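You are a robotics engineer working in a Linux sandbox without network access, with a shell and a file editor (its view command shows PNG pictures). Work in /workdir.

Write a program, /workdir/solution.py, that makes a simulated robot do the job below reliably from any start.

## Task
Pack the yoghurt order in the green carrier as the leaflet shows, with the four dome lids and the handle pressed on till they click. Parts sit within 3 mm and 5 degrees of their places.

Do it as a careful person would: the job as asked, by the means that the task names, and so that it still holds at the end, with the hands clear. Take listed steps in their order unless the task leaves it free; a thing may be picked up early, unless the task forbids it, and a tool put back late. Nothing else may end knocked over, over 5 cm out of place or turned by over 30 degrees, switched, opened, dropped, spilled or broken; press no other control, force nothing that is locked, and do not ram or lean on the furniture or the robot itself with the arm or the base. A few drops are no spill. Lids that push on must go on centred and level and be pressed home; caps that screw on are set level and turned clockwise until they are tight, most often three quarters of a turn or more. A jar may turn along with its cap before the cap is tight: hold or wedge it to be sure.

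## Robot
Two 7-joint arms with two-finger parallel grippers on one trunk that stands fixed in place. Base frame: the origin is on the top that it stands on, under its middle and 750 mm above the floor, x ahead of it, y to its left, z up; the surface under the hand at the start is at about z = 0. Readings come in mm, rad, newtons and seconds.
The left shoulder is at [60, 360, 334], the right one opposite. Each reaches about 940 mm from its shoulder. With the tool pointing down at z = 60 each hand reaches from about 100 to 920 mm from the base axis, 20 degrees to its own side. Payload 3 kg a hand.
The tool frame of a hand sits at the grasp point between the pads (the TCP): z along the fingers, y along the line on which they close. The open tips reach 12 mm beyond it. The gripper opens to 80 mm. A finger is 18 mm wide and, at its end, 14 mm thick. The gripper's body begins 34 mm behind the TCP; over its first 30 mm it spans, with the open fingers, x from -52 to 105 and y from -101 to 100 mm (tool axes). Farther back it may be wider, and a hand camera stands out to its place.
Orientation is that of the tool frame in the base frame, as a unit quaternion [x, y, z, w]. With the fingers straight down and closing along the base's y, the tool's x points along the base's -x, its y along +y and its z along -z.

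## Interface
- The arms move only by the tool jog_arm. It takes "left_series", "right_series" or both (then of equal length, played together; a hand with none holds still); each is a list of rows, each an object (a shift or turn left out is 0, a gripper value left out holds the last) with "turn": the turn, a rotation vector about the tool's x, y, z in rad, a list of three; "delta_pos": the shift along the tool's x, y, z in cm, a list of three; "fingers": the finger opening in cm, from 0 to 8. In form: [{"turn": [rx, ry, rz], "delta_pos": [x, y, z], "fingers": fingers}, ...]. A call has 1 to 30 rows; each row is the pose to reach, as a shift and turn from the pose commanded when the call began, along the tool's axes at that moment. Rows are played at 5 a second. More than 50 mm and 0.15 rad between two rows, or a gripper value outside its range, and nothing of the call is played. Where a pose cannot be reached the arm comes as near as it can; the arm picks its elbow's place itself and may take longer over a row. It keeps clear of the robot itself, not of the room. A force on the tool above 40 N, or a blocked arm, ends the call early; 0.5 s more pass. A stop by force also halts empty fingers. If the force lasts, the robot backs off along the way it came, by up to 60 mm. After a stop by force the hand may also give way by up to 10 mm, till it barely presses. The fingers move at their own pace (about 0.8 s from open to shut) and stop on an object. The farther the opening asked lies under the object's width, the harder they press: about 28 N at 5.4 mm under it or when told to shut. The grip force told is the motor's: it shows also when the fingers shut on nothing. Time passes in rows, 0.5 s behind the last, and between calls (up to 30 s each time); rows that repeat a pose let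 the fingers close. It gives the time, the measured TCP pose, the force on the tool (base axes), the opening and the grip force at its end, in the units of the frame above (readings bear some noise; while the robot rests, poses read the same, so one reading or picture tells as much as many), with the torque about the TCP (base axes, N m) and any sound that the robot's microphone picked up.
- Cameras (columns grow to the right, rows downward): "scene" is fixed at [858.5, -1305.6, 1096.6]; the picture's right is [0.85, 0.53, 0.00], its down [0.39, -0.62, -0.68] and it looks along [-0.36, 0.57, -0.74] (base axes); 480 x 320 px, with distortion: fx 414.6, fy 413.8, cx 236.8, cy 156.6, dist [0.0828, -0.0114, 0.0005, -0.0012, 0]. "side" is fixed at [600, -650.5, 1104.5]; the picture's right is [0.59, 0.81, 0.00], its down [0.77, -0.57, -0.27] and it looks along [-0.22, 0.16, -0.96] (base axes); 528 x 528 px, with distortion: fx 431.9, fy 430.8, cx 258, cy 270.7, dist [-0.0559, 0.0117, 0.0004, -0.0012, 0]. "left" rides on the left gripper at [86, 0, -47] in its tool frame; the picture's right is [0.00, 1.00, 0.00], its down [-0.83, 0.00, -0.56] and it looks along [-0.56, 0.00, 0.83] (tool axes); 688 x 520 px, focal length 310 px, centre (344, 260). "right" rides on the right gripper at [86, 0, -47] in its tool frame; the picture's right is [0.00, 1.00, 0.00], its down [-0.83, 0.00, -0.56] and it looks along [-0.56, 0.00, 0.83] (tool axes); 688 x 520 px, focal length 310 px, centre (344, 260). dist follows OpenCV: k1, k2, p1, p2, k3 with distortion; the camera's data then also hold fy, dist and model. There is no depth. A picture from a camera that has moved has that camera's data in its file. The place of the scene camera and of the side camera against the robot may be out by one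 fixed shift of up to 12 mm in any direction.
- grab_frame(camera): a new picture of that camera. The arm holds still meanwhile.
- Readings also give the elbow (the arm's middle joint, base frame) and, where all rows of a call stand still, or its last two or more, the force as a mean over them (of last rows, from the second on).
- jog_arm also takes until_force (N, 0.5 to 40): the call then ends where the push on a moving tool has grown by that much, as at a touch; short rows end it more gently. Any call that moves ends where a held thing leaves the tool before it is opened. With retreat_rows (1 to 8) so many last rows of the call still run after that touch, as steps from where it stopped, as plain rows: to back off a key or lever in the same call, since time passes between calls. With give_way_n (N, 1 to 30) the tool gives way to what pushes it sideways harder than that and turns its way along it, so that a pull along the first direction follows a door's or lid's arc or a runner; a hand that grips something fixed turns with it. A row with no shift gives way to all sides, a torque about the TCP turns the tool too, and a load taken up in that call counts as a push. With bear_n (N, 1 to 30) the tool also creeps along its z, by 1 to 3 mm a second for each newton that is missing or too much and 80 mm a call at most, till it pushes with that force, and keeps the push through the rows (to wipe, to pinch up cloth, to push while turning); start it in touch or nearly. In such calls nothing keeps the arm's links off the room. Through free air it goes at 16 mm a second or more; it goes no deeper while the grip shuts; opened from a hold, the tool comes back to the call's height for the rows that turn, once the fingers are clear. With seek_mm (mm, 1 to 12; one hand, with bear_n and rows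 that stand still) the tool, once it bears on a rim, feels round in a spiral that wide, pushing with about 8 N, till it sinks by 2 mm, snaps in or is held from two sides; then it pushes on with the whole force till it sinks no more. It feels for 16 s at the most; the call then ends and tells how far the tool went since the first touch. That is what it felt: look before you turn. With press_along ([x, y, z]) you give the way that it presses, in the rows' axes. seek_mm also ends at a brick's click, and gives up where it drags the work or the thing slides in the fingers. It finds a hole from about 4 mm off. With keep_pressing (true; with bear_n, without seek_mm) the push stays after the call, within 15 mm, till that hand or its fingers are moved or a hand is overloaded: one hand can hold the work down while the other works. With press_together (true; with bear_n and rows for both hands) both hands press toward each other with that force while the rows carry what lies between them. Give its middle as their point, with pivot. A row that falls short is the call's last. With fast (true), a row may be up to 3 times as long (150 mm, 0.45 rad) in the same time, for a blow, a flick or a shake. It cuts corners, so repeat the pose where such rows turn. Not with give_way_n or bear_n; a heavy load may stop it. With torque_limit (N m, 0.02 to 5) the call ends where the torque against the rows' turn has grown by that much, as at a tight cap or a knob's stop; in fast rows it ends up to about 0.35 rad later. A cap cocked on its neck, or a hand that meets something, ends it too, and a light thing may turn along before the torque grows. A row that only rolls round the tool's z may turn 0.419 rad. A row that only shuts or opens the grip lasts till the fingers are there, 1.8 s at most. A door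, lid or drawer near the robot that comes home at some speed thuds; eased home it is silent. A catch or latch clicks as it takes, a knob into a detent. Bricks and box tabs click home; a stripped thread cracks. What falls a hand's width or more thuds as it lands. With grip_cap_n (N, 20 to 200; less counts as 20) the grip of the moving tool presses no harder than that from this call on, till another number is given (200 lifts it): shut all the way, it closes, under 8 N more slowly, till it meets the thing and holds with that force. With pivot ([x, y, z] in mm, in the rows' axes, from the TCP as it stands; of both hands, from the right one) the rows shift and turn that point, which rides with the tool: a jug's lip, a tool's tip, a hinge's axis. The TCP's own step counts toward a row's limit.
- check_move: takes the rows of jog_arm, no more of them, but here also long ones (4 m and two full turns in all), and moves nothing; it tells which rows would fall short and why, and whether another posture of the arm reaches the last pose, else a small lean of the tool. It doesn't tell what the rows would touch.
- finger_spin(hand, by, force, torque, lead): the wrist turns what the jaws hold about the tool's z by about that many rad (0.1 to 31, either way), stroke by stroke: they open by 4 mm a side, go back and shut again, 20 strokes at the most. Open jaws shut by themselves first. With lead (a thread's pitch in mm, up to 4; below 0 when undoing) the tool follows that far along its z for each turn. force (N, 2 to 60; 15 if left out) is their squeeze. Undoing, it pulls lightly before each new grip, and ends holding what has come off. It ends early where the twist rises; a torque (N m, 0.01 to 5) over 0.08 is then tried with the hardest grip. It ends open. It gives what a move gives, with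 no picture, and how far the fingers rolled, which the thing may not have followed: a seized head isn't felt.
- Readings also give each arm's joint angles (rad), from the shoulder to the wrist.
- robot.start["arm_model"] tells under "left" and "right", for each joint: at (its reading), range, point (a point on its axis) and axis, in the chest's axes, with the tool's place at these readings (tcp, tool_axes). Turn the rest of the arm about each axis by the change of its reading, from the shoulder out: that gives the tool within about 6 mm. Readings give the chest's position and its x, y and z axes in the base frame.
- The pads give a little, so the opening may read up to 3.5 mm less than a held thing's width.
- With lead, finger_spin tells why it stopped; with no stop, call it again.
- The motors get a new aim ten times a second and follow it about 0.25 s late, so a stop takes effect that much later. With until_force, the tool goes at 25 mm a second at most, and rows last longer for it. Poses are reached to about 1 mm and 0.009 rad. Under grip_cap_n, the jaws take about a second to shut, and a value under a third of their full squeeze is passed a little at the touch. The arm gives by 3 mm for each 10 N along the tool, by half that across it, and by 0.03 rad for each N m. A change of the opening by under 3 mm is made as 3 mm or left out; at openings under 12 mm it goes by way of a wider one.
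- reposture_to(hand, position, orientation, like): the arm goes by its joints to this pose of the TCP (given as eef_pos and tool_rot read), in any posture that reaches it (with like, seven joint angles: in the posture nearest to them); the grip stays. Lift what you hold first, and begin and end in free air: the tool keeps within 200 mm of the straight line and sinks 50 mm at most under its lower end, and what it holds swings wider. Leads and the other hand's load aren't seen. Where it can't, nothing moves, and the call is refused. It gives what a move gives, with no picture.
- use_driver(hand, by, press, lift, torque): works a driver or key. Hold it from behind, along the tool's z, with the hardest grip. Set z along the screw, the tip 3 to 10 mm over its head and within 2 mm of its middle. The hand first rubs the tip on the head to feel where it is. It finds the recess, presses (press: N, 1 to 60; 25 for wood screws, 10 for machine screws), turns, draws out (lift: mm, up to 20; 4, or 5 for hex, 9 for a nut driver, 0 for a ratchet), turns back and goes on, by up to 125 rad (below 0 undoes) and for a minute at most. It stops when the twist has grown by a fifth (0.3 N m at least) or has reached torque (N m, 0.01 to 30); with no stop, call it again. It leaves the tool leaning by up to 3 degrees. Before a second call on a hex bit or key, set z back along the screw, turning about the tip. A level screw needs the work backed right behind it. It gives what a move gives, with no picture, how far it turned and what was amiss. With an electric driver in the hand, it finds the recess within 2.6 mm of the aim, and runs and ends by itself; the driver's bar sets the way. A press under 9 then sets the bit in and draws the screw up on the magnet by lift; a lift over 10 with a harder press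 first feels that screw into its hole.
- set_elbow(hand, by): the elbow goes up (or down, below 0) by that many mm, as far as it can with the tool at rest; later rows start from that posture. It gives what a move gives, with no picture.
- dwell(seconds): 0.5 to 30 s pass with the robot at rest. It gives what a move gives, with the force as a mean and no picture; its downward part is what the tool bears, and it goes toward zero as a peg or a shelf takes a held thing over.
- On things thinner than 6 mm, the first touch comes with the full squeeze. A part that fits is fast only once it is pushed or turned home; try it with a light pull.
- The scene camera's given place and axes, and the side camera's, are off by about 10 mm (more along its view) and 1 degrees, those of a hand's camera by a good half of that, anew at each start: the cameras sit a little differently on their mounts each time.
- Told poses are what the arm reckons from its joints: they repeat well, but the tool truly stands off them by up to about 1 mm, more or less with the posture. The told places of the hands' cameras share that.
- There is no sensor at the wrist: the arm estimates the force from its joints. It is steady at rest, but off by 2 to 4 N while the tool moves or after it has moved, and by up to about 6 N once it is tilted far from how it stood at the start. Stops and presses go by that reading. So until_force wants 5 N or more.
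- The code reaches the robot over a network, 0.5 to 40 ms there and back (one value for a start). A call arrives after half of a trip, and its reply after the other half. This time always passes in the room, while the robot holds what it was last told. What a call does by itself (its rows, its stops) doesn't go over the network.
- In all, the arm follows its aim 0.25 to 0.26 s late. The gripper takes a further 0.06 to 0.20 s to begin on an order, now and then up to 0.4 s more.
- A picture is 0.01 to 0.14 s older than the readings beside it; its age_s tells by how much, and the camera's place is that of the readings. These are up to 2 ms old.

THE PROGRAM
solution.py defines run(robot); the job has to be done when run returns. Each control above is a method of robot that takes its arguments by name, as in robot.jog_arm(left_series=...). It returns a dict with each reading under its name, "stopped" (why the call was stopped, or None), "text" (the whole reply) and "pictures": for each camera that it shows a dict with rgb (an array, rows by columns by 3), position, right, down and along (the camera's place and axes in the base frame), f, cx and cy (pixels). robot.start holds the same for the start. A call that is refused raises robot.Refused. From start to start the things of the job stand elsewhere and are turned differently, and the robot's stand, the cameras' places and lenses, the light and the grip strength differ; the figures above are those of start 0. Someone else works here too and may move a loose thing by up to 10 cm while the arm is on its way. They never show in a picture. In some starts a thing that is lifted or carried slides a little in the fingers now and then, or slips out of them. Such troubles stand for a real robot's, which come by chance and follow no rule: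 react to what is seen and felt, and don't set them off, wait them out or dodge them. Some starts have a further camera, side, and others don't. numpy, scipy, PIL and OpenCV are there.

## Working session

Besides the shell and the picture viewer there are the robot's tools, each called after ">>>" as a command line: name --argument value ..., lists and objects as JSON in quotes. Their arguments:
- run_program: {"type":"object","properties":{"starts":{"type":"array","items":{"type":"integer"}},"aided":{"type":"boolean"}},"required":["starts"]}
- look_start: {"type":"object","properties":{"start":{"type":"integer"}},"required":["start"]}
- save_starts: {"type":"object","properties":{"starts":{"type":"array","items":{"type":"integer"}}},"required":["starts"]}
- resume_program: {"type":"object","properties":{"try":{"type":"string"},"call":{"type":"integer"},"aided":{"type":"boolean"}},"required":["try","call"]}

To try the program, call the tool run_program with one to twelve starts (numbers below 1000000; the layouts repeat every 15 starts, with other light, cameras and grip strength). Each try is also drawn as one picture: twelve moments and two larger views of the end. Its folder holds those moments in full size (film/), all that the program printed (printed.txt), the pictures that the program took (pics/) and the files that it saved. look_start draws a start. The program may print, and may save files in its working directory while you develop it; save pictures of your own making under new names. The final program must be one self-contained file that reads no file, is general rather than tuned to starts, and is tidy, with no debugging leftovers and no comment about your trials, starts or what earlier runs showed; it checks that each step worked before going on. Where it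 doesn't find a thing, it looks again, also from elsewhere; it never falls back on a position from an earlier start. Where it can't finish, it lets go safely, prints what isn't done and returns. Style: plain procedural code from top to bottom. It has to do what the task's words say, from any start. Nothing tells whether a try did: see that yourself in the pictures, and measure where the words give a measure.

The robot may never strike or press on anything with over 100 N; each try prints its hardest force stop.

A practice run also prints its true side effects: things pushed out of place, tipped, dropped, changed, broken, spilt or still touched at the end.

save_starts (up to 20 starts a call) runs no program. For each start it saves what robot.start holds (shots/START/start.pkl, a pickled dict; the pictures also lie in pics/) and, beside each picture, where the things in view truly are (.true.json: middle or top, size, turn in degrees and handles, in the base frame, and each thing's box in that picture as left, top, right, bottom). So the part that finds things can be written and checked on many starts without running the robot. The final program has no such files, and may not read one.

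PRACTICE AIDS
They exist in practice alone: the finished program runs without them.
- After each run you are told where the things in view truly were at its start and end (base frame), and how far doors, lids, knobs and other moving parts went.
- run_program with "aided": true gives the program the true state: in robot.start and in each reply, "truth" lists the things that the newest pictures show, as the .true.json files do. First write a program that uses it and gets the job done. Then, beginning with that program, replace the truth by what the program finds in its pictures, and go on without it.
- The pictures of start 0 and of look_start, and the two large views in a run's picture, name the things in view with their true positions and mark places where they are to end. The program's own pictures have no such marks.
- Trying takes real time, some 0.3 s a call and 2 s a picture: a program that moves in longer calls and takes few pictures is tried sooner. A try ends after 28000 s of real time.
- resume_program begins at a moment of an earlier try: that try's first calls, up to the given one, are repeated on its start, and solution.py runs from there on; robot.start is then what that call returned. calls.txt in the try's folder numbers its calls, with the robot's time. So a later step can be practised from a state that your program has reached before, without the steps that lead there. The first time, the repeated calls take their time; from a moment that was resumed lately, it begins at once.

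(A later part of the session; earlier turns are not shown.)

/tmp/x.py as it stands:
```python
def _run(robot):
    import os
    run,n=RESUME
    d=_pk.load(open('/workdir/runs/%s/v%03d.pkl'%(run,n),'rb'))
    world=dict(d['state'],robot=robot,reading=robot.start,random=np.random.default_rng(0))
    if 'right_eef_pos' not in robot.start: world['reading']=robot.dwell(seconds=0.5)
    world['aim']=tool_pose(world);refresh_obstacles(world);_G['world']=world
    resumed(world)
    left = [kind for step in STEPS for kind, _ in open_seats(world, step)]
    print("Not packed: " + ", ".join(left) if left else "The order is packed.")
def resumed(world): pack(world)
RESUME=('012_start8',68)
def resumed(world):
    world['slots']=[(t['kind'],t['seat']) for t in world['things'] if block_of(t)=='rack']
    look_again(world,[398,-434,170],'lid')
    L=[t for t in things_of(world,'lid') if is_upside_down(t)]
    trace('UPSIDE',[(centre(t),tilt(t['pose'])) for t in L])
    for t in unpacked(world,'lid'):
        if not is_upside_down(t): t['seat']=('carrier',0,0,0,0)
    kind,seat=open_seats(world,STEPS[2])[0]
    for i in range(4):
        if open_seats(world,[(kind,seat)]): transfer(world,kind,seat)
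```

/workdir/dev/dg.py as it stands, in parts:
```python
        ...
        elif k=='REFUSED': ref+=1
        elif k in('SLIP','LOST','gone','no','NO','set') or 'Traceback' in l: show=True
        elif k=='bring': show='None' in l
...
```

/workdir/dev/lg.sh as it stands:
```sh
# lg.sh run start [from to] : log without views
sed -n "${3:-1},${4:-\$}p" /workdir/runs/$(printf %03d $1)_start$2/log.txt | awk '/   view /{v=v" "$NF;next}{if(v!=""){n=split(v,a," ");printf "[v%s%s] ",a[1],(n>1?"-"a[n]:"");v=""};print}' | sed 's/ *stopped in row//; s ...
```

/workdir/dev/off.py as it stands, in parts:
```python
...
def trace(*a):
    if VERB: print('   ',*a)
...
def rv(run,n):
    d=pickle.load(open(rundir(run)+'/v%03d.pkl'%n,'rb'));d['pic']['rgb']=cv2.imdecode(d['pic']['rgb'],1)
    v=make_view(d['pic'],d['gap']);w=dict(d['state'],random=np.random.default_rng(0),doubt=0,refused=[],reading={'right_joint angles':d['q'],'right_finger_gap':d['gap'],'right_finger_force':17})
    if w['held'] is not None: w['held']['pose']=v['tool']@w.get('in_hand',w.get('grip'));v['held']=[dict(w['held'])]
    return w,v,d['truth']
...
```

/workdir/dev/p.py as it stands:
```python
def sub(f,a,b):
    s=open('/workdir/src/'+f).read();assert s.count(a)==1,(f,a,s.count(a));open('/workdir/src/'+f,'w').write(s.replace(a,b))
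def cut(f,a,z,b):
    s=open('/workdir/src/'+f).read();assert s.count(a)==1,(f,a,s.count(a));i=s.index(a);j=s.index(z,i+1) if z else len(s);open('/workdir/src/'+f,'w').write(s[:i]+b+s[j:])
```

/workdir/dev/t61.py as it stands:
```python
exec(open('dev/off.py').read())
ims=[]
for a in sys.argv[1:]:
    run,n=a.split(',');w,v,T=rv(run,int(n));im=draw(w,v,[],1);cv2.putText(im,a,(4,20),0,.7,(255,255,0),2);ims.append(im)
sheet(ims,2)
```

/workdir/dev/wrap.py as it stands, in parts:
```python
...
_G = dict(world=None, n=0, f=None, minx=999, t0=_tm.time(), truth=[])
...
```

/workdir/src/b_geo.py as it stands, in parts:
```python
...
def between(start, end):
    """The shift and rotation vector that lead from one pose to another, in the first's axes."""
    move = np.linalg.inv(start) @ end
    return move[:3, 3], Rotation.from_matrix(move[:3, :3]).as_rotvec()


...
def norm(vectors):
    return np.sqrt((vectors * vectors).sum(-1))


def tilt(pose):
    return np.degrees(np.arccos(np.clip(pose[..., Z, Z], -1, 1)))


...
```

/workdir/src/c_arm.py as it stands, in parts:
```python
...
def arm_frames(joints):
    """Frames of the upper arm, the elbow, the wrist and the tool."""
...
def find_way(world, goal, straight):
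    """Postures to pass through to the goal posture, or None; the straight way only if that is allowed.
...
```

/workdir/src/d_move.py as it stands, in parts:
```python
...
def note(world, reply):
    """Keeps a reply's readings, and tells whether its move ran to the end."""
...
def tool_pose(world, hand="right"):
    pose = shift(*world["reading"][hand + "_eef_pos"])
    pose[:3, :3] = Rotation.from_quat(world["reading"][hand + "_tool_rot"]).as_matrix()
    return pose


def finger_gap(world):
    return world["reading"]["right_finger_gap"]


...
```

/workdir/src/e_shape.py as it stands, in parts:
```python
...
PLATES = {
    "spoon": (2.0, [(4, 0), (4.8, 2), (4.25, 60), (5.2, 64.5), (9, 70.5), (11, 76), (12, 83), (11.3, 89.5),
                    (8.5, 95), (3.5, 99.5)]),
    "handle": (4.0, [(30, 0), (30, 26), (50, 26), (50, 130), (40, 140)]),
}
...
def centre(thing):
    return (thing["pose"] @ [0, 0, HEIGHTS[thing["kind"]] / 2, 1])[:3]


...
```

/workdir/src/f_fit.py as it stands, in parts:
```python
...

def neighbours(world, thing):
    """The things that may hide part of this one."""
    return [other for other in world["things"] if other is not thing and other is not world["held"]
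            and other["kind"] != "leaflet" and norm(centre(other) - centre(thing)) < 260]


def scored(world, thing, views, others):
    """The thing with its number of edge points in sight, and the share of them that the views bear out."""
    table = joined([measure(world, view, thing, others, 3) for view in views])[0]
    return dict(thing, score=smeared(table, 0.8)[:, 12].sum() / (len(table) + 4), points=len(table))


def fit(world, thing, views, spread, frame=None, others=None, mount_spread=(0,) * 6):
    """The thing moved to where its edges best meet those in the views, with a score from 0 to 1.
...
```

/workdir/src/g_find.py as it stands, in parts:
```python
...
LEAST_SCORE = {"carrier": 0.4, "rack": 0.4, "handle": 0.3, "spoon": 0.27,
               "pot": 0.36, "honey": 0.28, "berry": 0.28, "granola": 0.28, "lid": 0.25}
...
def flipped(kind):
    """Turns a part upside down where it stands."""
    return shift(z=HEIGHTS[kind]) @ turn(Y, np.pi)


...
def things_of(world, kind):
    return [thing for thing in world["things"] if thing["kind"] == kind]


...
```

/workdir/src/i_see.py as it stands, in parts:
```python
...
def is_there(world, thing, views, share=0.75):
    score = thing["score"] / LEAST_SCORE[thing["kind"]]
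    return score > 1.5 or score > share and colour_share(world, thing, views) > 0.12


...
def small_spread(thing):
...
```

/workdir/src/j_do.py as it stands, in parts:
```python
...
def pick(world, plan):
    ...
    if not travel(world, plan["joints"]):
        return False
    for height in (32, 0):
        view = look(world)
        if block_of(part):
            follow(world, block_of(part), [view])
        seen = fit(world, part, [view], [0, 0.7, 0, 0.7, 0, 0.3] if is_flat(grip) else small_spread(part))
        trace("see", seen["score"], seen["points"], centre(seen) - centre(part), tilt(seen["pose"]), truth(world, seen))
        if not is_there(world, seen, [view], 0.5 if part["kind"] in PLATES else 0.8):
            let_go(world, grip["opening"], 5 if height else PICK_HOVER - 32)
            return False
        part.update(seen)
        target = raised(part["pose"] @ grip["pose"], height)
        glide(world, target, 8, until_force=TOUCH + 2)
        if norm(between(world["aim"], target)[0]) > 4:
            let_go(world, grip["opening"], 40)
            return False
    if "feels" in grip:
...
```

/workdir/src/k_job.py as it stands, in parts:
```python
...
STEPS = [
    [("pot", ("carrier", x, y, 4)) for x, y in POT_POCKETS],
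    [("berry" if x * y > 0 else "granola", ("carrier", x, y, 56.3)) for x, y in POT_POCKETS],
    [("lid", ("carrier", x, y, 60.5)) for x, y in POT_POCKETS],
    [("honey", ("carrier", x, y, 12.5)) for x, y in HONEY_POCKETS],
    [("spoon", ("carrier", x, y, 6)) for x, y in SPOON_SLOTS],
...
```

```bash
cd /workdir && W=190 sh dev/lg.sh 16 8
```

```text
[v0-2] 346.8 c6 carrier 0.58 591 [-0.1 -0.4 0.1]
[v3-4] 352.9 c10 cands lid [((0.47), 487, -381, 22, 178), ((0.45), 487, -382, 24, 13), ((0.45), 487, -382, 25, 13), ((0.42), 486, -382, 36, 15), ((0.32), 484, -385, 42, 175)]
 352.9 c10 UPSIDE [(array([487.2, -381.2, 22.1]), (178.2667363394401))]
 352.9 c10 PLAN lid (45, 45) [487.2 -381.2 22.1] 178.27 cost 0.44 lean 180.00 w 62 drop None False
[v5] 366.1 c13 see 0.50 156 [1.1 0.4 -0.4] 179.64 
[v6] 367.8 c15 see 0.50 156 [-0. 0. -0.7] 179.80 
 371.6 c17 gripped 54.50 18.70
 373.1 c18 lifted 54.10 17.70
[v7] 373.1 c19 held 0.17 0.38 136 [-1.1 0.8 2.6] [-0.2 -0.4 -0.1] 54.10 17.70 
 373.1 c19 in hand 
 373.1 c19 turn over 13 [-1.1 1.1 1.5 2.4 1. 0.6 0.8]
[v8] 381.6 c22 held 0.18 0.22 134 [-0.7 -0.1 0.2] [0.2 1.3 0. ] 54.10 17.40 
 381.6 c22 in hand 
 386.1 c24 left [0.2 0.2 -0.3] [0.1 -0. -0.1] [0.6 0.2 -0.3 2.3 1.9 1.4 -0.9]
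 389.4 c25 left [0.1 -0.2 -0.2] [-0. -0.1 0.4] [0.7 0.3 -0.3 2.2 2. 1.3 -0.9]
 391.1 c26 left grip 59.70 53.80
 394.7 c28 left [-0.3 0.8 0. ] [-0. 0.2 -0. ] [0.5 0.2 -0.4 2.3 1.7 1.6 -0.9]
[v9] 403.6 c33 left [1.3 -0.7 -0.2] [-0.2 0.2 0. ] [1.2 0.4 -0.2 1.8 0.1 1. 1. ]
 412.3 c34 left [-1. -0.2 -0.4] [0.2 -0.1 -0. ] [1.1 0.7 -0.1 1.8 0.1 0.6 0.9]
 415.2 c35 ! 12 (left hand): the force on the tool changed by as much as was asked None [0.6 0.4 0.1] 
 415.2 c35 left [-0.5 0. 13.7] [-0.1 0.1 0. ] [1.1 0.8 -0.1 1.8 0.1 0.6 0.9]
 418.6 c37 left [0.1 0.9 0.3] [0. -0. 0.] [1.1 0.3 -0.1 1.6 0. 1.2 1. ]
 422.1 c38 left [0.8 -0.4 0.5] [-0.2 0.1 -0.1] [0.7 -0.4 -0.6 2.4 -0.3 1.1 0.2]
[v10-12] 429.6 c44 carrier 0.57 259 [0.5 0.9 0.9]
 429.6 c44 rack 0.73 148 [-0.4 -0. -0.3]
 429.6 c44 PLAN lid (45, 45) [406.1 -187.1 21.1] 1.36 cost 3.72 lean 50.00 w 58 drop 0 True
[v13] 437.5 c47 see 0.54 152 [0.3 0.2 -1.3] 2.20 
[v14] 439.3 c49 see 0.52 152 [0.2 0.2 -0.1] 1.07 
 442.9 c51 gripped 52.10 14.90
 444.4 c52 lifted 51.50 17.70
[v15] 444.4 c53 held 0.34 0.42 126 [-0.2 0. -0.4] [-0.1 -1.1 0.2] 51.50 17.70 
 444.4 c53 in hand 
 444.4 c53 bring ((0.9), 0, array([-0.5, -0. , 0.1, 2.8, 0.3, 1.3, 0.1]))
[v16] 447.7 c56 held 0.36 0.40 127 [0. -0.2 0.7] [-0. 2.8 -0. ] 51.50 18.50 
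 447.7 c56 in hand 
 447.7 c56 carrier 0.49 65 [-0.7 -1. -0.4]
 447.7 c56 below 0.00 0 [0. 0. 0.] [-0.9 0.2]
[v17] 449.3 c58 held 0.43 0.42 127 [-0.1 0. 0. ] [-0. 0. 0.] 51.50 18.20 
 449.3 c58 in hand 
 449.3 c58 carrier 0.53 79 [-0. 0.3 -1. ]
 449.3 c58 below 0.00 0 [0. 0. 0.] [-0.9 0.2]
 453.1 c60 inserted 2.91 [0.0, -0.1, 2.2] 58.70
 455.9 c61 ! 11 FORCE snap [9.5 0.5 -9.5] 
 455.9 c61 pressed 22 -0.59 [0.3, 0.0, 3.5] 58.70
```

View /workdir/runs/016_start8/film.png

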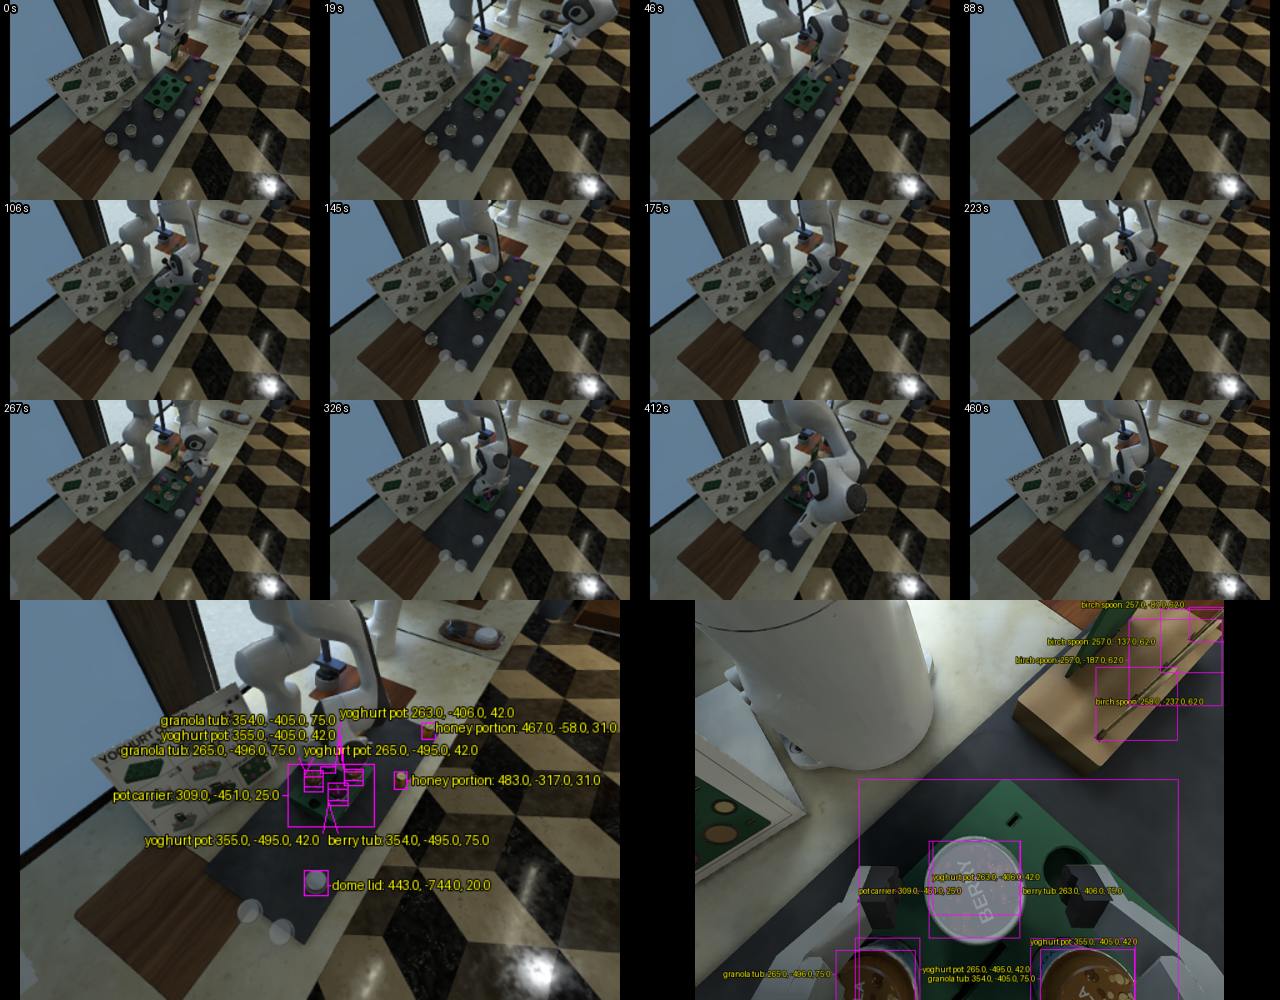

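```bash
cd /workdir && cat > dev/t62.py <<'E'
exec(open('dev/off.py').read())
import re
kind=sys.argv[1];R=[]
for d in sorted(sum([glob.glob('/workdir/runs/'+a) for a in sys.argv[2:]],[])):
    run='%d:%s'%(int(d.split('/')[-1][:3]),d.split('start')[-1]);plan=None;v=None;first=False
    for l in open(d+'/log.txt'):
        t=l.split()
        if len(t)<3: continue
        if t[2]=='PLAN': plan=t[3];first=True;c=np.array([float(x) for x in l.split('[')[1].split(']')[0].split()])
        if t[2]=='view': v=int(t[3])
        if t[2]=='see' and plan==kind and first:
            first=False
            w,view,_=rv(run,v);p=min(things_of(w,kind),key=lambda t:norm(centre(t)-c))
            o=neighbours(w,p)
            a=fit(w,p,[view],small_spread(p),None,o);b=fit(w,dict(p,pose=p['pose']@flipped(kind)),[view],[4,4,4,10,10,0],None,o)
            R.append((b['score']-a['score'],a['score'],b['score'],tilt(a['pose']),tilt(b['pose']),run,v))
R.sort(reverse=True)
print(len(R))
for r in R[:8]: print('%.2f  %.2f %.2f  %.0f %.0f %s %d'%r)
E
OMP_NUM_THREADS=1 python3 dev/t62.py lid '014_*' '012_*' '016_*'
```

```text
111
0.20  0.31 0.51  5 178 12:8 210
0.17  0.40 0.56  5 177 12:8 150
0.16  0.34 0.49  6 180 12:8 125
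0.14  0.37 0.51  10 178 12:8 110
0.13  0.41 0.55  4 177 12:8 160
0.12  0.43 0.55  2 178 12:8 185
0.12  0.40 0.52  11 178 12:8 155
0.12  0.42 0.54  15 178 12:8 234
```

```bash
cd /workdir && sed -i 's/for r in R\[:8\]/for r in R[8:26]/' dev/t62.py && OMP_NUM_THREADS=1 python3 dev/t62.py lid '014_*' '012_*' '016_*'
```

```text
111
0.12  0.28 0.40  22 180 12:8 86
0.09  0.46 0.55  8 179 12:8 115
0.00  0.31 0.31  3 170 12:22 70
-0.03  0.18 0.15  14 160 12:27 83
-0.07  0.45 0.38  1 171 12:14 77
-0.08  0.50 0.43  10 173 14:33 77
-0.09  0.52 0.43  0 176 12:22 75
-0.10  0.37 0.28  1 161 12:0 75
-0.10  0.34 0.25  1 173 12:14 92
-0.10  0.47 0.37  1 171 12:0 70
-0.10  0.44 0.34  1 165 14:30 93
-0.10  0.54 0.44  0 175 12:13 74
-0.10  0.49 0.39  11 173 12:8 76
-0.11  0.51 0.40  0 170 14:37 73
-0.11  0.58 0.48  1 175 14:34 97
-0.11  0.58 0.47  1 176 12:11 65
-0.11  0.53 0.42  1 169 12:22 80
-0.12  0.39 0.27  14 178 12:0 80
```

```bash
cd /workdir && python3 - <<'E'
exec(open('/workdir/dev/p.py').read())
cut('f_fit.py','def neighbours(world, thing):','def scored(','''def neighbours(world, thing):
    """The things that may hide part of this one. One of its kind in the same place is the thing itself."""
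    return [other for other in world["things"] if other is not world["held"] and other["kind"] != "leaflet"
            and 20 * (other["kind"] == thing["kind"]) <= norm(centre(other) - centre(thing)) < 260]


''')
sub('j_do.py','''        if not is_there(world, seen, [view], 0.5 if part["kind"] in PLATES else 0.8):
''','''        if part["kind"] == "lid" and height:
            inverse = fit(world, dict(part, pose=part["pose"] @ flipped("lid")), [view], [4, 4, 4, 10, 10, 0])
            if inverse["score"] > max(seen["score"] + 0.05, LEAST_SCORE["lid"]):
                trace("other way up", inverse["score"], tilt(inverse["pose"]))
                part.update(inverse)
                return False
        if not is_there(world, seen, [view], 0.5 if part["kind"] in PLATES else 0.8):
''')
E
cat > dev/x5.py <<'E'

_travel=travel
def travel(world,goal):
    part=world['held']
    if 'rnd' not in _G and things_of(world,'carrier'): _G['rnd']=np.random.default_rng(int(abs(things_of(world,'carrier')[0]['pose'][0,3])*1000))
    if part is not None and part['kind'] in DROP_P and not part.get('dropped') and _G.setdefault('drops',0)<MAXD and _G.get('last')!=part['kind'] and _G['rnd'].uniform()<DROP_P[part['kind']]:
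        way=find_way(world,goal,True);rnd=_G['rnd']
        if way:
            a=np.array(world['reading']['right_joint angles']);T=arm_frames(a+np.linspace(0,1,300)[:,None]*(way[0]-a))[3]
            K=[0];sp=rnd.uniform(25,44)
            for k in range(300):
                m,s=between(T[K[-1]],T[k])
                if norm(m)>sp or norm(s)>.125: K.append(k)
            K=K[1:]
            if len(K)>=2:
                j=int(rnd.integers(0,min(len(K)-1,4)));K=K[:j+3]
                rows=[dict(delta_pos=list(between(T[0],T[k])[0]/10),turn=list(between(T[0],T[k])[1])) for k in K]
                rows[j]['fingers']=min(finger_gap(world)+16,80)/10
                world['aim']=world['aim']@np.linalg.inv(T[0])@T[K[-1]]
                note(world,world['robot'].jog_arm(right_series=rows));note(world,world['robot'].dwell(seconds=1.0))
                _G['drops']+=1;_G['last']=part['kind']
                trace('DROP',part['kind'],T[K[j]][:3,3],tool_pose(world)[:3,3]);return False
    return _travel(world,goal)
E
cat > dev/x6.py <<'E'
DROP_P=dict(pot=.15,berry=.3,granola=.3,lid=.35,honey=.5);MAXD=5
del STEPS[4:]
E
cat dev/x6.py dev/x5.py > /tmp/x.py; sh dev/build.sh /tmp/x.py; sed -i "s/'SLIP','LOST','gone'/'SLIP','LOST','DROP','other','turn','cands2','gone'/" dev/dg.py
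```

```text
(no output)
```

>>> run_program --starts '[60,61,62,63,64,65,66,67]' --aided true

```text
start 60: the program ran to its end; ended at 684 s after 424 calls; force stops 0; side effects: none; picture: runs/017_start60/film.png
truly, at the start (base frame, mm): pot carrier middle [363.0, -453.0, 25.0], turned 180.0 degrees; yoghurt pot middle [239.0, -776.0, 38.0], turned -170.0 degrees; granola tub middle [582.0, -78.0, 16.0], turned 133.0 degrees; birch spoon middle [320.0, -285.0, 62.0], turned 90.0 degrees; yoghurt pot middle [251.0, -619.0, 38.0], turned -94.0 degrees; berry tub middle [549.0, -423.0, 19.0], turned 169.0 degrees; birch spoon middle [320.0, -235.0, 62.0], turned 90.0 degrees; yoghurt pot middle [361.0, -673.0, 38.0], turned 96.0 degrees; granola tub middle [421.0, -271.0, 19.0], turned -105.0 degrees; birch spoon middle [320.0, -185.0, 62.0], turned 90.0 degrees; yoghurt pot middle [404.0, -824.0, 38.0], turned -175.0 degrees; berry tub middle [528.0, -175.0, 19.0], turned -81.0 degrees; birch spoon middle [320.0, -135.0, 62.0], turned 90.0 degrees; honey portion middle [454.0, -119.0, 31.0], turned -180.0 degrees; honey portion middle [524.0, -351.0, 31.0], turned -13.0 degrees; dome lid middle [570.0, -689.0, 19.0], turned 67.0 degrees
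truly, at the end (base frame, mm): pot carrier middle [363.0, -452.0, 25.0], turned 180.0 degrees; yoghurt pot middle [408.0, -408.0, 42.0], turned 60.0 degrees; granola tub middle [408.0, -496.0, 75.0], turned 74.0 degrees; birch spoon middle [319.0, -285.0, 62.0], turned 90.0 degrees; yoghurt pot middle [408.0, -497.0, 42.0], turned -41.0 degrees; berry tub middle [317.0, -496.0, 75.0], turned 147.0 degrees; birch spoon middle [320.0, -235.0, 62.0], turned 90.0 degrees; yoghurt pot middle [318.0, -497.0, 42.0], turned 97.0 degrees; granola tub middle [318.0, -406.0, 75.0], turned -147.0 degrees; birch spoon middle [320.0, -185.0, 62.0], turned 90.0 degrees; yoghurt pot middle [319.0, -406.0, 42.0], turned -122.0 degrees; berry tub middle [407.0, -408.0, 75.0], turned -103.0 degrees; birch spoon middle [320.0, -135.0, 62.0], turned 90.0 degrees; honey portion middle [464.0, -452.0, 43.0], turned -99.0 degrees; honey portion middle [262.0, -451.0, 43.0], turned -10.0 degrees; dome lid middle [408.0, -497.0, 80.0], turned 98.0 degrees
The order is packed.
t 684 real 697 views 141 elbow -48

start 61: the program ran to its end; ended at 791 s after 471 calls; force stops 0; side effects: none; picture: runs/017_start61/film.png
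truly, at the start (base frame, mm): pot carrier middle [361.0, -510.0, 25.0], turned 94.0 degrees; yoghurt pot middle [132.0, -495.0, 30.0], turned -123.0 degrees; granola tub middle [537.0, -374.0, 19.0], turned -107.0 degrees; birch spoon middle [296.0, -299.0, 62.0], turned 94.0 degrees; yoghurt pot middle [243.0, -794.0, 38.0], turned 176.0 degrees; berry tub middle [378.0, -301.0, 19.0], turned -59.0 degrees; birch spoon middle [292.0, -249.0, 62.0], turned 94.0 degrees; yoghurt pot middle [380.0, -709.0, 38.0], turned 94.0 degrees; granola tub middle [373.0, -57.0, 16.0], turned -172.0 degrees; birch spoon middle [289.0, -199.0, 62.0], turned 94.0 degrees; yoghurt pot middle [386.0, -804.0, 38.0], turned 94.0 degrees; berry tub middle [367.0, -134.0, 19.0], turned -80.0 degrees; birch spoon middle [285.0, -149.0, 62.0], turned 94.0 degrees; honey portion middle [403.0, -213.0, 31.0], turned 135.0 degrees; honey portion middle [499.0, -96.0, 31.0], turned 88.0 degrees; dome lid middle [566.0, -503.0, 18.0], turned 105.0 degrees
truly, at the end (base frame, mm): pot carrier middle [361.0, -510.0, 25.0], turned 94.0 degrees; yoghurt pot middle [403.0, -461.0, 42.0], turned -115.0 degrees; granola tub middle [318.0, -557.0, 75.0], turned -157.0 degrees; birch spoon middle [296.0, -299.0, 62.0], turned 94.0 degrees; yoghurt pot middle [409.0, -552.0, 42.0], turned -79.0 degrees; berry tub middle [312.0, -468.0, 75.0], turned -38.0 degrees; birch spoon middle [292.0, -249.0, 62.0], turned 94.0 degrees; yoghurt pot middle [318.0, -558.0, 42.0], turned 100.0 degrees; granola tub middle [403.0, -461.0, 75.0], turned 90.0 degrees; birch spoon middle [289.0, -199.0, 62.0], turned 94.0 degrees; yoghurt pot middle [312.0, -468.0, 42.0], turned 141.0 degrees; berry tub middle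 [409.0, -552.0, 75.0], turned 179.0 degrees; birch spoon middle [285.0, -149.0, 62.0], turned 94.0 degrees; honey portion middle [368.0, -611.0, 43.0], turned 159.0 degrees; honey portion middle [354.0, -409.0, 43.0], turned 67.0 degrees; dome lid middle [318.0, -558.0, 80.0], turned 63.0 degrees
The order is packed.
t 791 real 780 views 151 elbow 3

start 62: the program ran to its end; ended at 1079 s after 667 calls; force stops 0; side effects: none; picture: runs/017_start62/film.png
truly, at the start (base frame, mm): pot carrier middle [363.0, -426.0, 25.0], turned 160.0 degrees; yoghurt pot middle [145.0, -615.0, 25.0], turned -79.0 degrees; granola tub middle [343.0, -197.0, 19.0], turned 76.0 degrees; birch spoon middle [266.0, -212.0, 62.0], turned 93.0 degrees; yoghurt pot middle [241.0, -811.0, 38.0], turned -28.0 degrees; berry tub middle [504.0, -236.0, 19.0], turned 112.0 degrees; birch spoon middle [263.0, -162.0, 62.0], turned 93.0 degrees; yoghurt pot middle [356.0, -637.0, 38.0], turned 111.0 degrees; granola tub middle [517.0, -28.0, 16.0], turned 166.0 degrees; birch spoon middle [261.0, -112.0, 62.0], turned 93.0 degrees; yoghurt pot middle [363.0, -735.0, 38.0], turned 173.0 degrees; berry tub middle [355.0, -94.0, 19.0], turned -119.0 degrees; birch spoon middle [258.0, -62.0, 62.0], turned 93.0 degrees; honey portion middle [351.0, -1.0, 31.0], turned -79.0 degrees; honey portion middle [429.0, -199.0, 31.0], turned 39.0 degrees; dome lid middle [472.0, -617.0, 20.0], turned 93.0 degrees
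truly, at the end (base frame, mm): pot carrier middle [363.0, -426.0, 25.0], turned 160.0 degrees; yoghurt pot middle [421.0, -398.0, 42.0], turned -97.0 degrees; granola tub middle [390.0, -482.0, 75.0], turned 35.0 degrees; birch spoon middle [266.0, -212.0, 62.0], turned 93.0 degrees; yoghurt pot middle [305.0, -452.0, 42.0], turned 15.0 degrees; berry tub middle [304.0, -452.0, 75.0], turned 68.0 degrees; birch spoon middle [263.0, -162.0, 62.0], turned 93.0 degrees; yoghurt pot middle [390.0, -483.0, 42.0], turned 35.0 degrees; granola tub middle [335.0, -367.0, 75.0], turned 121.0 degrees; birch spoon middle [261.0, -112.0, 62.0], turned 93.0 degrees; yoghurt pot middle [336.0, -367.0, 42.0], turned -166.0 degrees; berry tub middle [422.0, -398.0, 75.0], turned -161.0 degrees; birch spoon middle [258.0, -62.0, 62.0], turned 93.0 degrees; honey portion middle [268.0, -391.0, 43.0], turned -122.0 degrees; honey portion middle [458.0, -460.0, 43.0], turned 1.0 degrees; dome lid middle [336.0, -367.0, 80.0], turned -172.0 degrees
The order is packed.
t 1079 real 992 views 212 elbow -39

start 63: the program ran to its end; ended at 424 s after 295 calls; force stops 0; side effects: none; picture: runs/017_start63/film.png
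truly, at the start (base frame, mm): pot carrier middle [316.0, -489.0, 25.0], turned 176.0 degrees; yoghurt pot middle [230.0, -647.0, 38.0], turned 90.0 degrees; granola tub middle [508.0, -351.0, 19.0], turned 178.0 degrees; birch spoon middle [269.0, -232.0, 62.0], turned 90.0 degrees; yoghurt pot middle [196.0, -741.0, 38.0], turned 30.0 degrees; berry tub middle [345.0, -253.0, 19.0], turned 37.0 degrees; birch spoon middle [269.0, -182.0, 62.0], turned 90.0 degrees; yoghurt pot middle [309.0, -631.0, 38.0], turned -80.0 degrees; granola tub middle [332.0, 0.0, 16.0], turned 1.0 degrees; birch spoon middle [268.0, -132.0, 62.0], turned 90.0 degrees; yoghurt pot middle [359.0, -758.0, 38.0], turned -9.0 degrees; berry tub middle [523.0, -120.0, 17.0], turned 34.0 degrees; birch spoon middle [268.0, -82.0, 62.0], turned 90.0 degrees; honey portion middle [341.0, -93.0, 31.0], turned -74.0 degrees; honey portion middle [467.0, 22.0, 17.0], turned -178.0 degrees; dome lid middle [525.0, -534.0, 18.0], turned -67.0 degrees
truly, at the end (base frame, mm): pot carrier middle [316.0, -490.0, 25.0], turned 176.0 degrees; yoghurt pot middle [365.0, -448.0, 42.0], turned 127.0 degrees; granola tub middle [508.0, -351.0, 19.0], turned 178.0 degrees; birch spoon middle [269.0, -232.0, 62.0], turned 90.0 degrees; yoghurt pot middle [196.0, -741.0, 38.0], turned 30.0 degrees; berry tub middle [345.0, -253.0, 19.0], turned 37.0 degrees; birch spoon middle [269.0, -182.0, 62.0], turned 90.0 degrees; yoghurt pot middle [268.0, -531.0, 42.0], turned -81.0 degrees; granola tub middle [332.0, 0.0, 16.0], turned 1.0 degrees; birch spoon middle [268.0, -132.0, 62.0], turned 90.0 degrees; yoghurt pot middle [275.0, -442.0, 42.0], turned 27.0 degrees; berry tub middle [523.0, -120.0,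 17.0], turned 34.0 degrees; birch spoon middle [268.0, -82.0, 62.0], turned 90.0 degrees; honey portion middle [341.0, -93.0, 31.0], turned -74.0 degrees; honey portion middle [467.0, 22.0, 17.0], turned -178.0 degrees; dome lid middle [525.0, -534.0, 18.0], turned -67.0 degrees
Not packed: pot, berry, granola, granola, berry, lid, lid, lid, lid, honey, honey
t 424 real 465 views 124 elbow -140

start 64: the program ran to its end; ended at 822 s after 480 calls; force stops 0; side effects: none; picture: runs/017_start64/film.png
truly, at the start (base frame, mm): pot carrier middle [323.0, -461.0, 25.0], turned 90.0 degrees; yoghurt pot middle [127.0, -837.0, 25.0], turned -81.0 degrees; granola tub middle [482.0, -520.0, 19.0], turned -93.0 degrees; birch spoon middle [275.0, -246.0, 62.0], turned 90.0 degrees; yoghurt pot middle [273.0, -910.0, 35.0], turned -176.0 degrees; berry tub middle [480.0, -376.0, 19.0], turned 123.0 degrees; birch spoon middle [275.0, -196.0, 62.0], turned 90.0 degrees; yoghurt pot middle [361.0, -652.0, 38.0], turned 87.0 degrees; granola tub middle [468.0, -52.0, 19.0], turned -143.0 degrees; birch spoon middle [275.0, -146.0, 62.0], turned 90.0 degrees; yoghurt pot middle [354.0, -740.0, 38.0], turned -62.0 degrees; berry tub middle [475.0, -245.0, 19.0], turned -21.0 degrees; birch spoon middle [276.0, -96.0, 62.0], turned 90.0 degrees; honey portion middle [350.0, -54.0, 31.0], turned 110.0 degrees; honey portion middle [384.0, -288.0, 31.0], turned 113.0 degrees; dome lid middle [524.0, -667.0, 18.0], turned 70.0 degrees
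truly, at the end (base frame, mm): pot carrier middle [323.0, -461.0, 25.0], turned 90.0 degrees; yoghurt pot middle [367.0, -506.0, 42.0], turned -120.0 degrees; granola tub middle [278.0, -506.0, 75.0], turned -91.0 degrees; birch spoon middle [275.0, -246.0, 62.0], turned 90.0 degrees; yoghurt pot middle [278.0, -506.0, 42.0], turned -160.0 degrees; berry tub middle [278.0, -415.0, 75.0], turned 113.0 degrees; birch spoon middle [275.0, -196.0, 62.0], turned 90.0 degrees; yoghurt pot middle [368.0, -416.0, 42.0], turned 114.0 degrees; granola tub middle [369.0, -416.0, 75.0], turned 138.0 degrees; birch spoon middle [275.0, -146.0, 62.0], turned 90.0 degrees; yoghurt pot middle [278.0, -415.0, 42.0], turned -31.0 degrees; berry tub middle [367.0, -505.0, 75.0], turned -57.0 degrees; birch spoon middle [276.0, -96.0, 62.0], turned 90.0 degrees; honey portion middle [324.0, -360.0, 43.0], turned 40.0 degrees; honey portion middle [323.0, -562.0, 43.0], turned -21.0 degrees; dome lid middle [367.0, -506.0, 80.0], turned 69.0 degrees
The order is packed.
t 822 real 813 views 155 elbow -25

start 65: the program ran to its end; ended at 928 s after 547 calls; force stops 0; side effects: none; picture: runs/017_start65/film.png
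truly, at the start (base frame, mm): pot carrier middle [370.0, -500.0, 25.0], turned 90.0 degrees; yoghurt pot middle [233.0, -564.0, 38.0], turned -69.0 degrees; granola tub middle [420.0, -300.0, 19.0], turned 90.0 degrees; birch spoon middle [320.0, -285.0, 62.0], turned 90.0 degrees; yoghurt pot middle [288.0, -821.0, 38.0], turned 101.0 degrees; berry tub middle [494.0, -245.0, 19.0], turned 170.0 degrees; birch spoon middle [320.0, -235.0, 62.0], turned 90.0 degrees; yoghurt pot middle [534.0, -500.0, 38.0], turned 71.0 degrees; granola tub middle [508.0, -56.0, 17.0], turned 148.0 degrees; birch spoon middle [320.0, -185.0, 62.0], turned 90.0 degrees; yoghurt pot middle [376.0, -779.0, 38.0], turned 85.0 degrees; berry tub middle [520.0, -402.0, 19.0], turned -43.0 degrees; birch spoon middle [320.0, -135.0, 62.0], turned 90.0 degrees; honey portion middle [390.0, -69.0, 31.0], turned -67.0 degrees; honey portion middle [501.0, -143.0, 31.0], turned 178.0 degrees; dome lid middle [515.0, -657.0, 20.0], turned -62.0 degrees
truly, at the end (base frame, mm): pot carrier middle [370.0, -500.0, 25.0], turned 90.0 degrees; yoghurt pot middle [416.0, -545.0, 42.0], turned -77.0 degrees; granola tub middle [416.0, -454.0, 75.0], turned 68.0 degrees; birch spoon middle [320.0, -285.0, 62.0], turned 90.0 degrees; yoghurt pot middle [416.0, -455.0, 42.0], turned 140.0 degrees; berry tub middle [416.0, -544.0, 75.0], turned 134.0 degrees; birch spoon middle [320.0, -235.0, 62.0], turned 90.0 degrees; yoghurt pot middle [325.0, -455.0, 42.0], turned 60.0 degrees; granola tub middle [325.0, -546.0, 75.0], turned 102.0 degrees; birch spoon middle [320.0, -185.0, 62.0], turned 90.0 degrees; yoghurt pot middle [325.0, -546.0, 42.0], turned 92.0 degrees; berry tub middle [325.0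, -455.0, 75.0], turned -50.0 degrees; birch spoon middle [320.0, -135.0, 62.0], turned 90.0 degrees; honey portion middle [370.0, -601.0, 43.0], turned 145.0 degrees; honey portion middle [370.0, -399.0, 43.0], turned 138.0 degrees; dome lid middle [416.0, -545.0, 80.0], turned -113.0 degrees
The order is packed.
t 928 real 843 views 169 elbow 14

start 66: the program ran to its end; ended at 605 s after 392 calls; force stops 0; side effects: none; picture: runs/017_start66/film.png
truly, at the start (base frame, mm): pot carrier middle [447.0, -455.0, 25.0], turned -4.0 degrees; yoghurt pot middle [273.0, -812.0, 38.0], turned -109.0 degrees; granola tub middle [564.0, -216.0, 16.0], turned -106.0 degrees; birch spoon middle [308.0, -288.0, 62.0], turned 91.0 degrees; yoghurt pot middle [255.0, -529.0, 38.0], turned -88.0 degrees; berry tub middle [564.0, -308.0, 16.0], turned 120.0 degrees; birch spoon middle [307.0, -238.0, 62.0], turned 91.0 degrees; yoghurt pot middle [373.0, -610.0, 38.0], turned -135.0 degrees; granola tub middle [385.0, -210.0, 19.0], turned -126.0 degrees; birch spoon middle [307.0, -188.0, 62.0], turned 91.0 degrees; yoghurt pot middle [377.0, -714.0, 38.0], turned -48.0 degrees; berry tub middle [552.0, -53.0, 16.0], turned -72.0 degrees; birch spoon middle [307.0, -138.0, 62.0], turned 91.0 degrees; honey portion middle [374.0, -78.0, 31.0], turned -172.0 degrees; honey portion middle [467.0, -143.0, 31.0], turned 94.0 degrees; dome lid middle [487.0, -638.0, 20.0], turned 99.0 degrees
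truly, at the end (base frame, mm): pot carrier middle [447.0, -457.0, 25.0], turned -4.0 degrees; yoghurt pot middle [495.0, -416.0, 42.0], turned -46.0 degrees; granola tub middle [405.0, -409.0, 75.0], turned -121.0 degrees; birch spoon middle [308.0, -288.0, 62.0], turned 90.0 degrees; yoghurt pot middle [489.0, -505.0, 42.0], turned -69.0 degrees; berry tub middle [398.0, -497.0, 75.0], turned 50.0 degrees; birch spoon middle [308.0, -238.0, 62.0], turned 90.0 degrees; yoghurt pot middle [405.0, -409.0, 42.0], turned -126.0 degrees; granola tub middle [489.0, -505.0, 75.0], turned -165.0 degrees; birch spoon middle [307.0, -188.0, 62.0], turned 90.0 degrees; yoghurt pot middle [399.0, -497.0, 42.0], turned -31.0 degrees; berry tub middle [495.0, -416.0, 75.0], turned -121.0 degrees; birch spoon middle [307.0, -138.0, 62.0], turned 90.0 degrees; honey portion middle [549.0, -465.0, 43.0], turned 111.0 degrees; honey portion middle [347.0, -450.0, 43.0], turned 66.0 degrees; dome lid middle [405.0, -409.0, 80.0], turned -33.0 degrees
The order is packed.
t 605 real 616 views 132 elbow -139

start 67: the program ran to its end; ended at 361 s after 241 calls; force stops 0; side effects: none; picture: runs/017_start67/film.png
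truly, at the start (base frame, mm): pot carrier middle [360.0, -453.0, 25.0], turned 92.0 degrees; yoghurt pot middle [231.0, -620.0, 38.0], turned -75.0 degrees; granola tub middle [421.0, -36.0, 19.0], turned 67.0 degrees; birch spoon middle [303.0, -240.0, 62.0], turned 92.0 degrees; yoghurt pot middle [317.0, -795.0, 38.0], turned -98.0 degrees; berry tub middle [524.0, -281.0, 19.0], turned -55.0 degrees; birch spoon middle [302.0, -190.0, 62.0], turned 92.0 degrees; yoghurt pot middle [359.0, -684.0, 38.0], turned -5.0 degrees; granola tub middle [454.0, -129.0, 19.0], turned 89.0 degrees; birch spoon middle [300.0, -140.0, 62.0], turned 92.0 degrees; yoghurt pot middle [509.0, -527.0, 38.0], turned -12.0 degrees; berry tub middle [498.0, -413.0, 19.0], turned -103.0 degrees; birch spoon middle [299.0, -90.0, 62.0], turned 92.0 degrees; honey portion middle [585.0, -122.0, 17.0], turned 93.0 degrees; honey portion middle [512.0, -41.0, 31.0], turned -162.0 degrees; dome lid middle [527.0, -634.0, 20.0], turned -167.0 degrees
truly, at the end (base frame, mm): pot carrier middle [360.0, -453.0, 25.0], turned 92.0 degrees; yoghurt pot middle [231.0, -620.0, 38.0], turned -75.0 degrees; granola tub middle [421.0, -36.0, 19.0], turned 67.0 degrees; birch spoon middle [303.0, -240.0, 62.0], turned 92.0 degrees; yoghurt pot middle [404.0, -407.0, 42.0], turned -40.0 degrees; berry tub middle [524.0, -281.0, 19.0], turned -55.0 degrees; birch spoon middle [302.0, -190.0, 62.0], turned 92.0 degrees; yoghurt pot middle [317.0, -499.0, 42.0], turned 6.0 degrees; granola tub middle [454.0, -129.0, 19.0], turned 89.0 degrees; birch spoon middle [300.0, -140.0, 62.0], turned 92.0 degrees; yoghurt pot middle [314.0, -409.0, 42.0], turned -3.0 degrees; berry tub middle [498.0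, -413.0, 19.0], turned -103.0 degrees; birch spoon middle [299.0, -90.0, 62.0], turned 92.0 degrees; honey portion middle [585.0, -122.0, 17.0], turned 93.0 degrees; honey portion middle [512.0, -41.0, 31.0], turned -162.0 degrees; dome lid middle [527.0, -634.0, 20.0], turned -167.0 degrees
Not packed: pot, berry, granola, granola, berry, lid, lid, lid, lid, honey, honey
t 361 real 379 views 94 elbow -81
```

```bash
cd /workdir && python3 dev/dg.py 17 63 67; for s in 60 61 62 64 65 66; do echo "== $s"; grep -h "DROP\|SLIP\|turn over\|other way" runs/017_start$s/log.txt | sed 's/  */ /g' | cut -c1-110; done
```

```text
== 017_start63
  c41 v16 None: stock 0 {'pot': 3}
  c66 v28 None: stock 30 {'pot': 1}
  c83 v36 None: ! None None [0. -2.6 0.2] [-0.1 0.1 -0.2 2. 0.2 1.6 0.3]
  c91 v40 None: stock -30 {'pot': 1}
  c166 v67 pot: no plan pot
  c200 v84 pot: no plan pot
  c234 v101 pot: no plan pot
  c244 v106 pot: PLAN pot (-45, 45) [366.1 -457.7 89.9] 158.34 cost 1.18 lean 180.00 w 46 drop None False
  c247 v107 pot: see 0.22 113 [-1.3 -0.8 -1. ] 159.56
  c257 v110 pot: PLAN pot (-45, 45) [365.2 -456.6 90.1] 159.00 cost 1.46 lean 180.00 w 46 drop None False
  c260 v111 pot: see 0.27 133 [-3.8 -1.4 -0.1] 156.34
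  c268 v114 pot: PLAN pot (-45, 45) [364.7 -455.8 89.3] 161.17 cost 0.90 lean 170.00 w 46 drop None False
  c271 v115 pot: see 0.20 113 [1.4 -1.9 -0.5] 161.54
  c281 v118 pot: PLAN pot (-45, 45) [365.2 -454.1 88.8] 165.18 cost 0.70 lean -170.00 w 46 drop None False
  c284 v119 pot: see 0.25 88 [1.7 1.5 0.2] 167.60
== 017_start67
  c37 v16 None: stock 0 {'pot': 2}
  c62 v28 None: stock 30 {'pot': 1}
  c86 v40 None: stock -30 {'pot': 1}
  c148 v61 pot: no plan pot
  c158 v66 pot: PLAN pot (-45, -45) [328.7 -498.9 92.3] 156.69 cost 0.45 lean 180.00 w 46 drop None False
  c172 v70 pot: PLAN pot (-45, -45) [325.1 -499. 90.5] 160.86 cost 0.62 lean 180.00 w 46 drop None False
  c175 v71 pot: see 0.27 103 [-0.8 1.8 -1.5] 161.44
  c183 v74 pot: PLAN pot (-45, -45) [321.4 -499.2 90.5] 168.90 cost 0.28 lean -160.00 w 46 drop None False
  c186 v75 pot: see 0.32 126 [-1.4 3.6 0.9] 167.09
  c202 v79 pot: PLAN pot (-45, -45) [319.1 -498.2 89.9] 173.75 cost 0.85 lean 160.00 w 46 drop None False
  c205 v80 pot: see 0.13 76 [-3.1 -0.1 1.4] 172.33
  c213 v83 pot: PLAN pot (-45, -45) [318. -497.2 91.3] 173.70 cost 1.00 lean -160.00 w 46 drop None False
  c216 v84 pot: see 0.28 105 [-2.1 0.1 -1.9] 174.49
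  c224 v87 pot: PLAN pot (-45, -45) [317.1 -497.8 92.3] 176.07 cost 0.33 lean -150.00 w 46 drop None False
== 60
 237.9 c131 DROP pot [ 350.2 -571.4 130.3] [ 377.9 -548.3 132.8]
 460.3 c287 DROP lid [ 524.7 -524.8 114. ] [ 476.8 -465.6 128.3]
 599.8 c369 DROP honey [ 517.9 -276.7 133.8] [ 525.3 -318.4 141.6]
== 61
 115.2 c60 DROP pot [ 287.6 -729.7 131.5] [ 308.2 -682.5 137.2]
 311.5 c186 DROP berry [ 402. -185.7 115.1] [ 416.9 -213.9 127. ]
 375.3 c228 DROP granola [ 428.3 -143.2 103.5] [ 452.9 -216.7 113.1]
 636.8 c386 DROP honey [ 378.4 -362.2 117.2] [ 363.5 -393.5 117.3]
 707.6 c426 turn over 12 [-1. 1. 1.3 2.3 1.4 1. 0.5]
== 62
 163.6 c91 DROP pot [ 368.7 -597.3 125.9] [ 381.8 -520.6 136.1]
 277.9 c156 SLIP pot [ 264. -731.7 55.7] 36.10
 347.6 c198 DROP berry [ 490.3 -300.3 127.2] [ 478.7 -331.9 143.2]
 498.5 c296 DROP lid [ 484.1 -763.1 106.9] [ 474.8 -712.3 117.9]
 588.5 c355 SLIP lid [ 368.4 -446.1 331.7] 42.40
 689.3 c417 other way up 0.42 0.34
 740.8 c452 turn over 3 [-1.1 1.1 1.5 2.4 1. 0.6 0.8]
 863.4 c508 DROP honey [ 408.8 -271.9 152.9] [ 384.2 -315.8 173. ]
== 64
 384.0 c235 DROP granola [ 480.2 -121.4 102.2] [ 479.6 -194. 110.6]
 469.7 c291 SLIP None [ 519.2 -668.5 44.9] 22.00
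 670.4 c392 DROP honey [ 362.9 -317.8 118.7] [ 341.4 -344.3 118.9]
 737.5 c434 turn over 14 [-1. 1.1 1.3 2.3 1.3 0.9 0.5]
== 65
 259.9 c162 DROP granola [ 423.2 -335.2 109.6] [ 422. -369.9 127.5]
 405.3 c263 DROP lid [ 443.6 -620.5 123.1] [ 396.3 -591.5 133.3]
 507.9 c322 turn over 4 [-1.1 1.1 1.5 2.4 1. 0.5 0.9]
 658.0 c395 SLIP honey [ 497. -204.9 189.9] 49.20
 659.5 c396 DROP honey [ 469.5 -155.8 159. ] [ 496.9 -204.9 189.9]
 693.9 c418 turn over 11 [-1.1 1.1 1.5 2.4 1. 0.5 0.8]
 727.3 c435 SLIP None [ 468.6 -749.2 313.4] 54.20
 766.6 c456 turn over 11 [-1.1 1.1 1.5 2.4 1. 0.5 0.9]
 800.9 c474 SLIP None [ 468. -749.9 313.4] 54.40
 843.1 c495 turn over 11 [-1.1 1. 1.5 2.3 1.1 0.6 0.8]
 874.1 c513 SLIP None [ 468.1 -750.1 313.4] 54.20
== 66
 299.2 c202 DROP granola [ 431.3 -253.2 108. ] [ 468.2 -303.7 126. ]
 363.6 c245 DROP lid [ 500.9 -632.6 125.5] [ 502. -568.9 138.5]
```

```bash
cd /workdir && W=220 sh dev/lg.sh 17 63 1 62 | grep -v "cands \(spoon\|handle\|rack\)\|leaflet"; W=220 sh dev/lg.sh 17 67 1 58 | grep  "cands pot\|stock"; python3 dev/t61.py 17:63,1 17:63,2 17:67,1 17:67,2
```

```text
 1.6 c2 left [-0. 0.1 -0.1] [-0. -0. -0.] [0.6 0.5 0.2 1.4 -0.1 1.3 0.8]
 4.5 c3 left [-0.5 -0.5 0. ] [-0.1 0.1 0. ] [0.2 -0.3 -0.1 2.4 -0.1 1.1 0.1]
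[v0-16] 52.3 c41 calibrated 0.66 [316.1 -489.3 8. ] (array([-3.7, 3.8, -1.6]), array([-0., -0., -0.]))
 52.3 c41 cands pot [((0.62), 359, -759, 38, 0)]
 52.3 c41 cands honey [((0.56), 341, -93, 31, 0)]
 52.3 c41 redness [43.3 33.2]
 52.3 c41 cands honey [((0.37), 467, 24, 14, 85), ((0.36), 467, 24, 13, 93)]
 52.3 c41 redness [31.4 16.6]
 52.3 c41 cands berry [((0.48), 523, -120, 16, 13), ((0.45), 345, -253, 19, 1)]
 52.3 c41 cands granola [((0.5), 508, -351, 19, 1), ((0.5), 332, 0, 15, 15)]
 52.3 c41 cands lid [((0.54), 453, -692, 20, 0), ((0.5), 502, -832, 20, 2), ((0.5), 357, -879, 19, 0), ((0.45), 525, -534, 19, 11)]
 52.3 c41 stock 0 {'pot': 3}
[v17-28] 102.8 c66 cands pot [((0.61), 309, -632, 37, 0), ((0.6), 230, -647, 37, 0)]
 102.8 c66 stock 30 {'pot': 1}
[v29-36] 118.3 c83 ! None None [0. -2.6 0.2] [-0.1 0.1 -0.2 2. 0.2 1.6 0.3]
[v37-40] 125.3 c91 stock -30 {'pot': 1}
 125.3 c91 aslant berry [523.5 -119.7 15.6] 13.06 0.48
 47.1 c37 cands pot [((0.74), 509, -527, 39, 0), ((0.7), 359, -684, 39, 0)]
 47.1 c37 stock 0 {'pot': 2}
[v17-28] 100.2 c62 cands pot [((0.67), 317, -795, 38, 0)]
 100.2 c62 stock 30 {'pot': 1}
```

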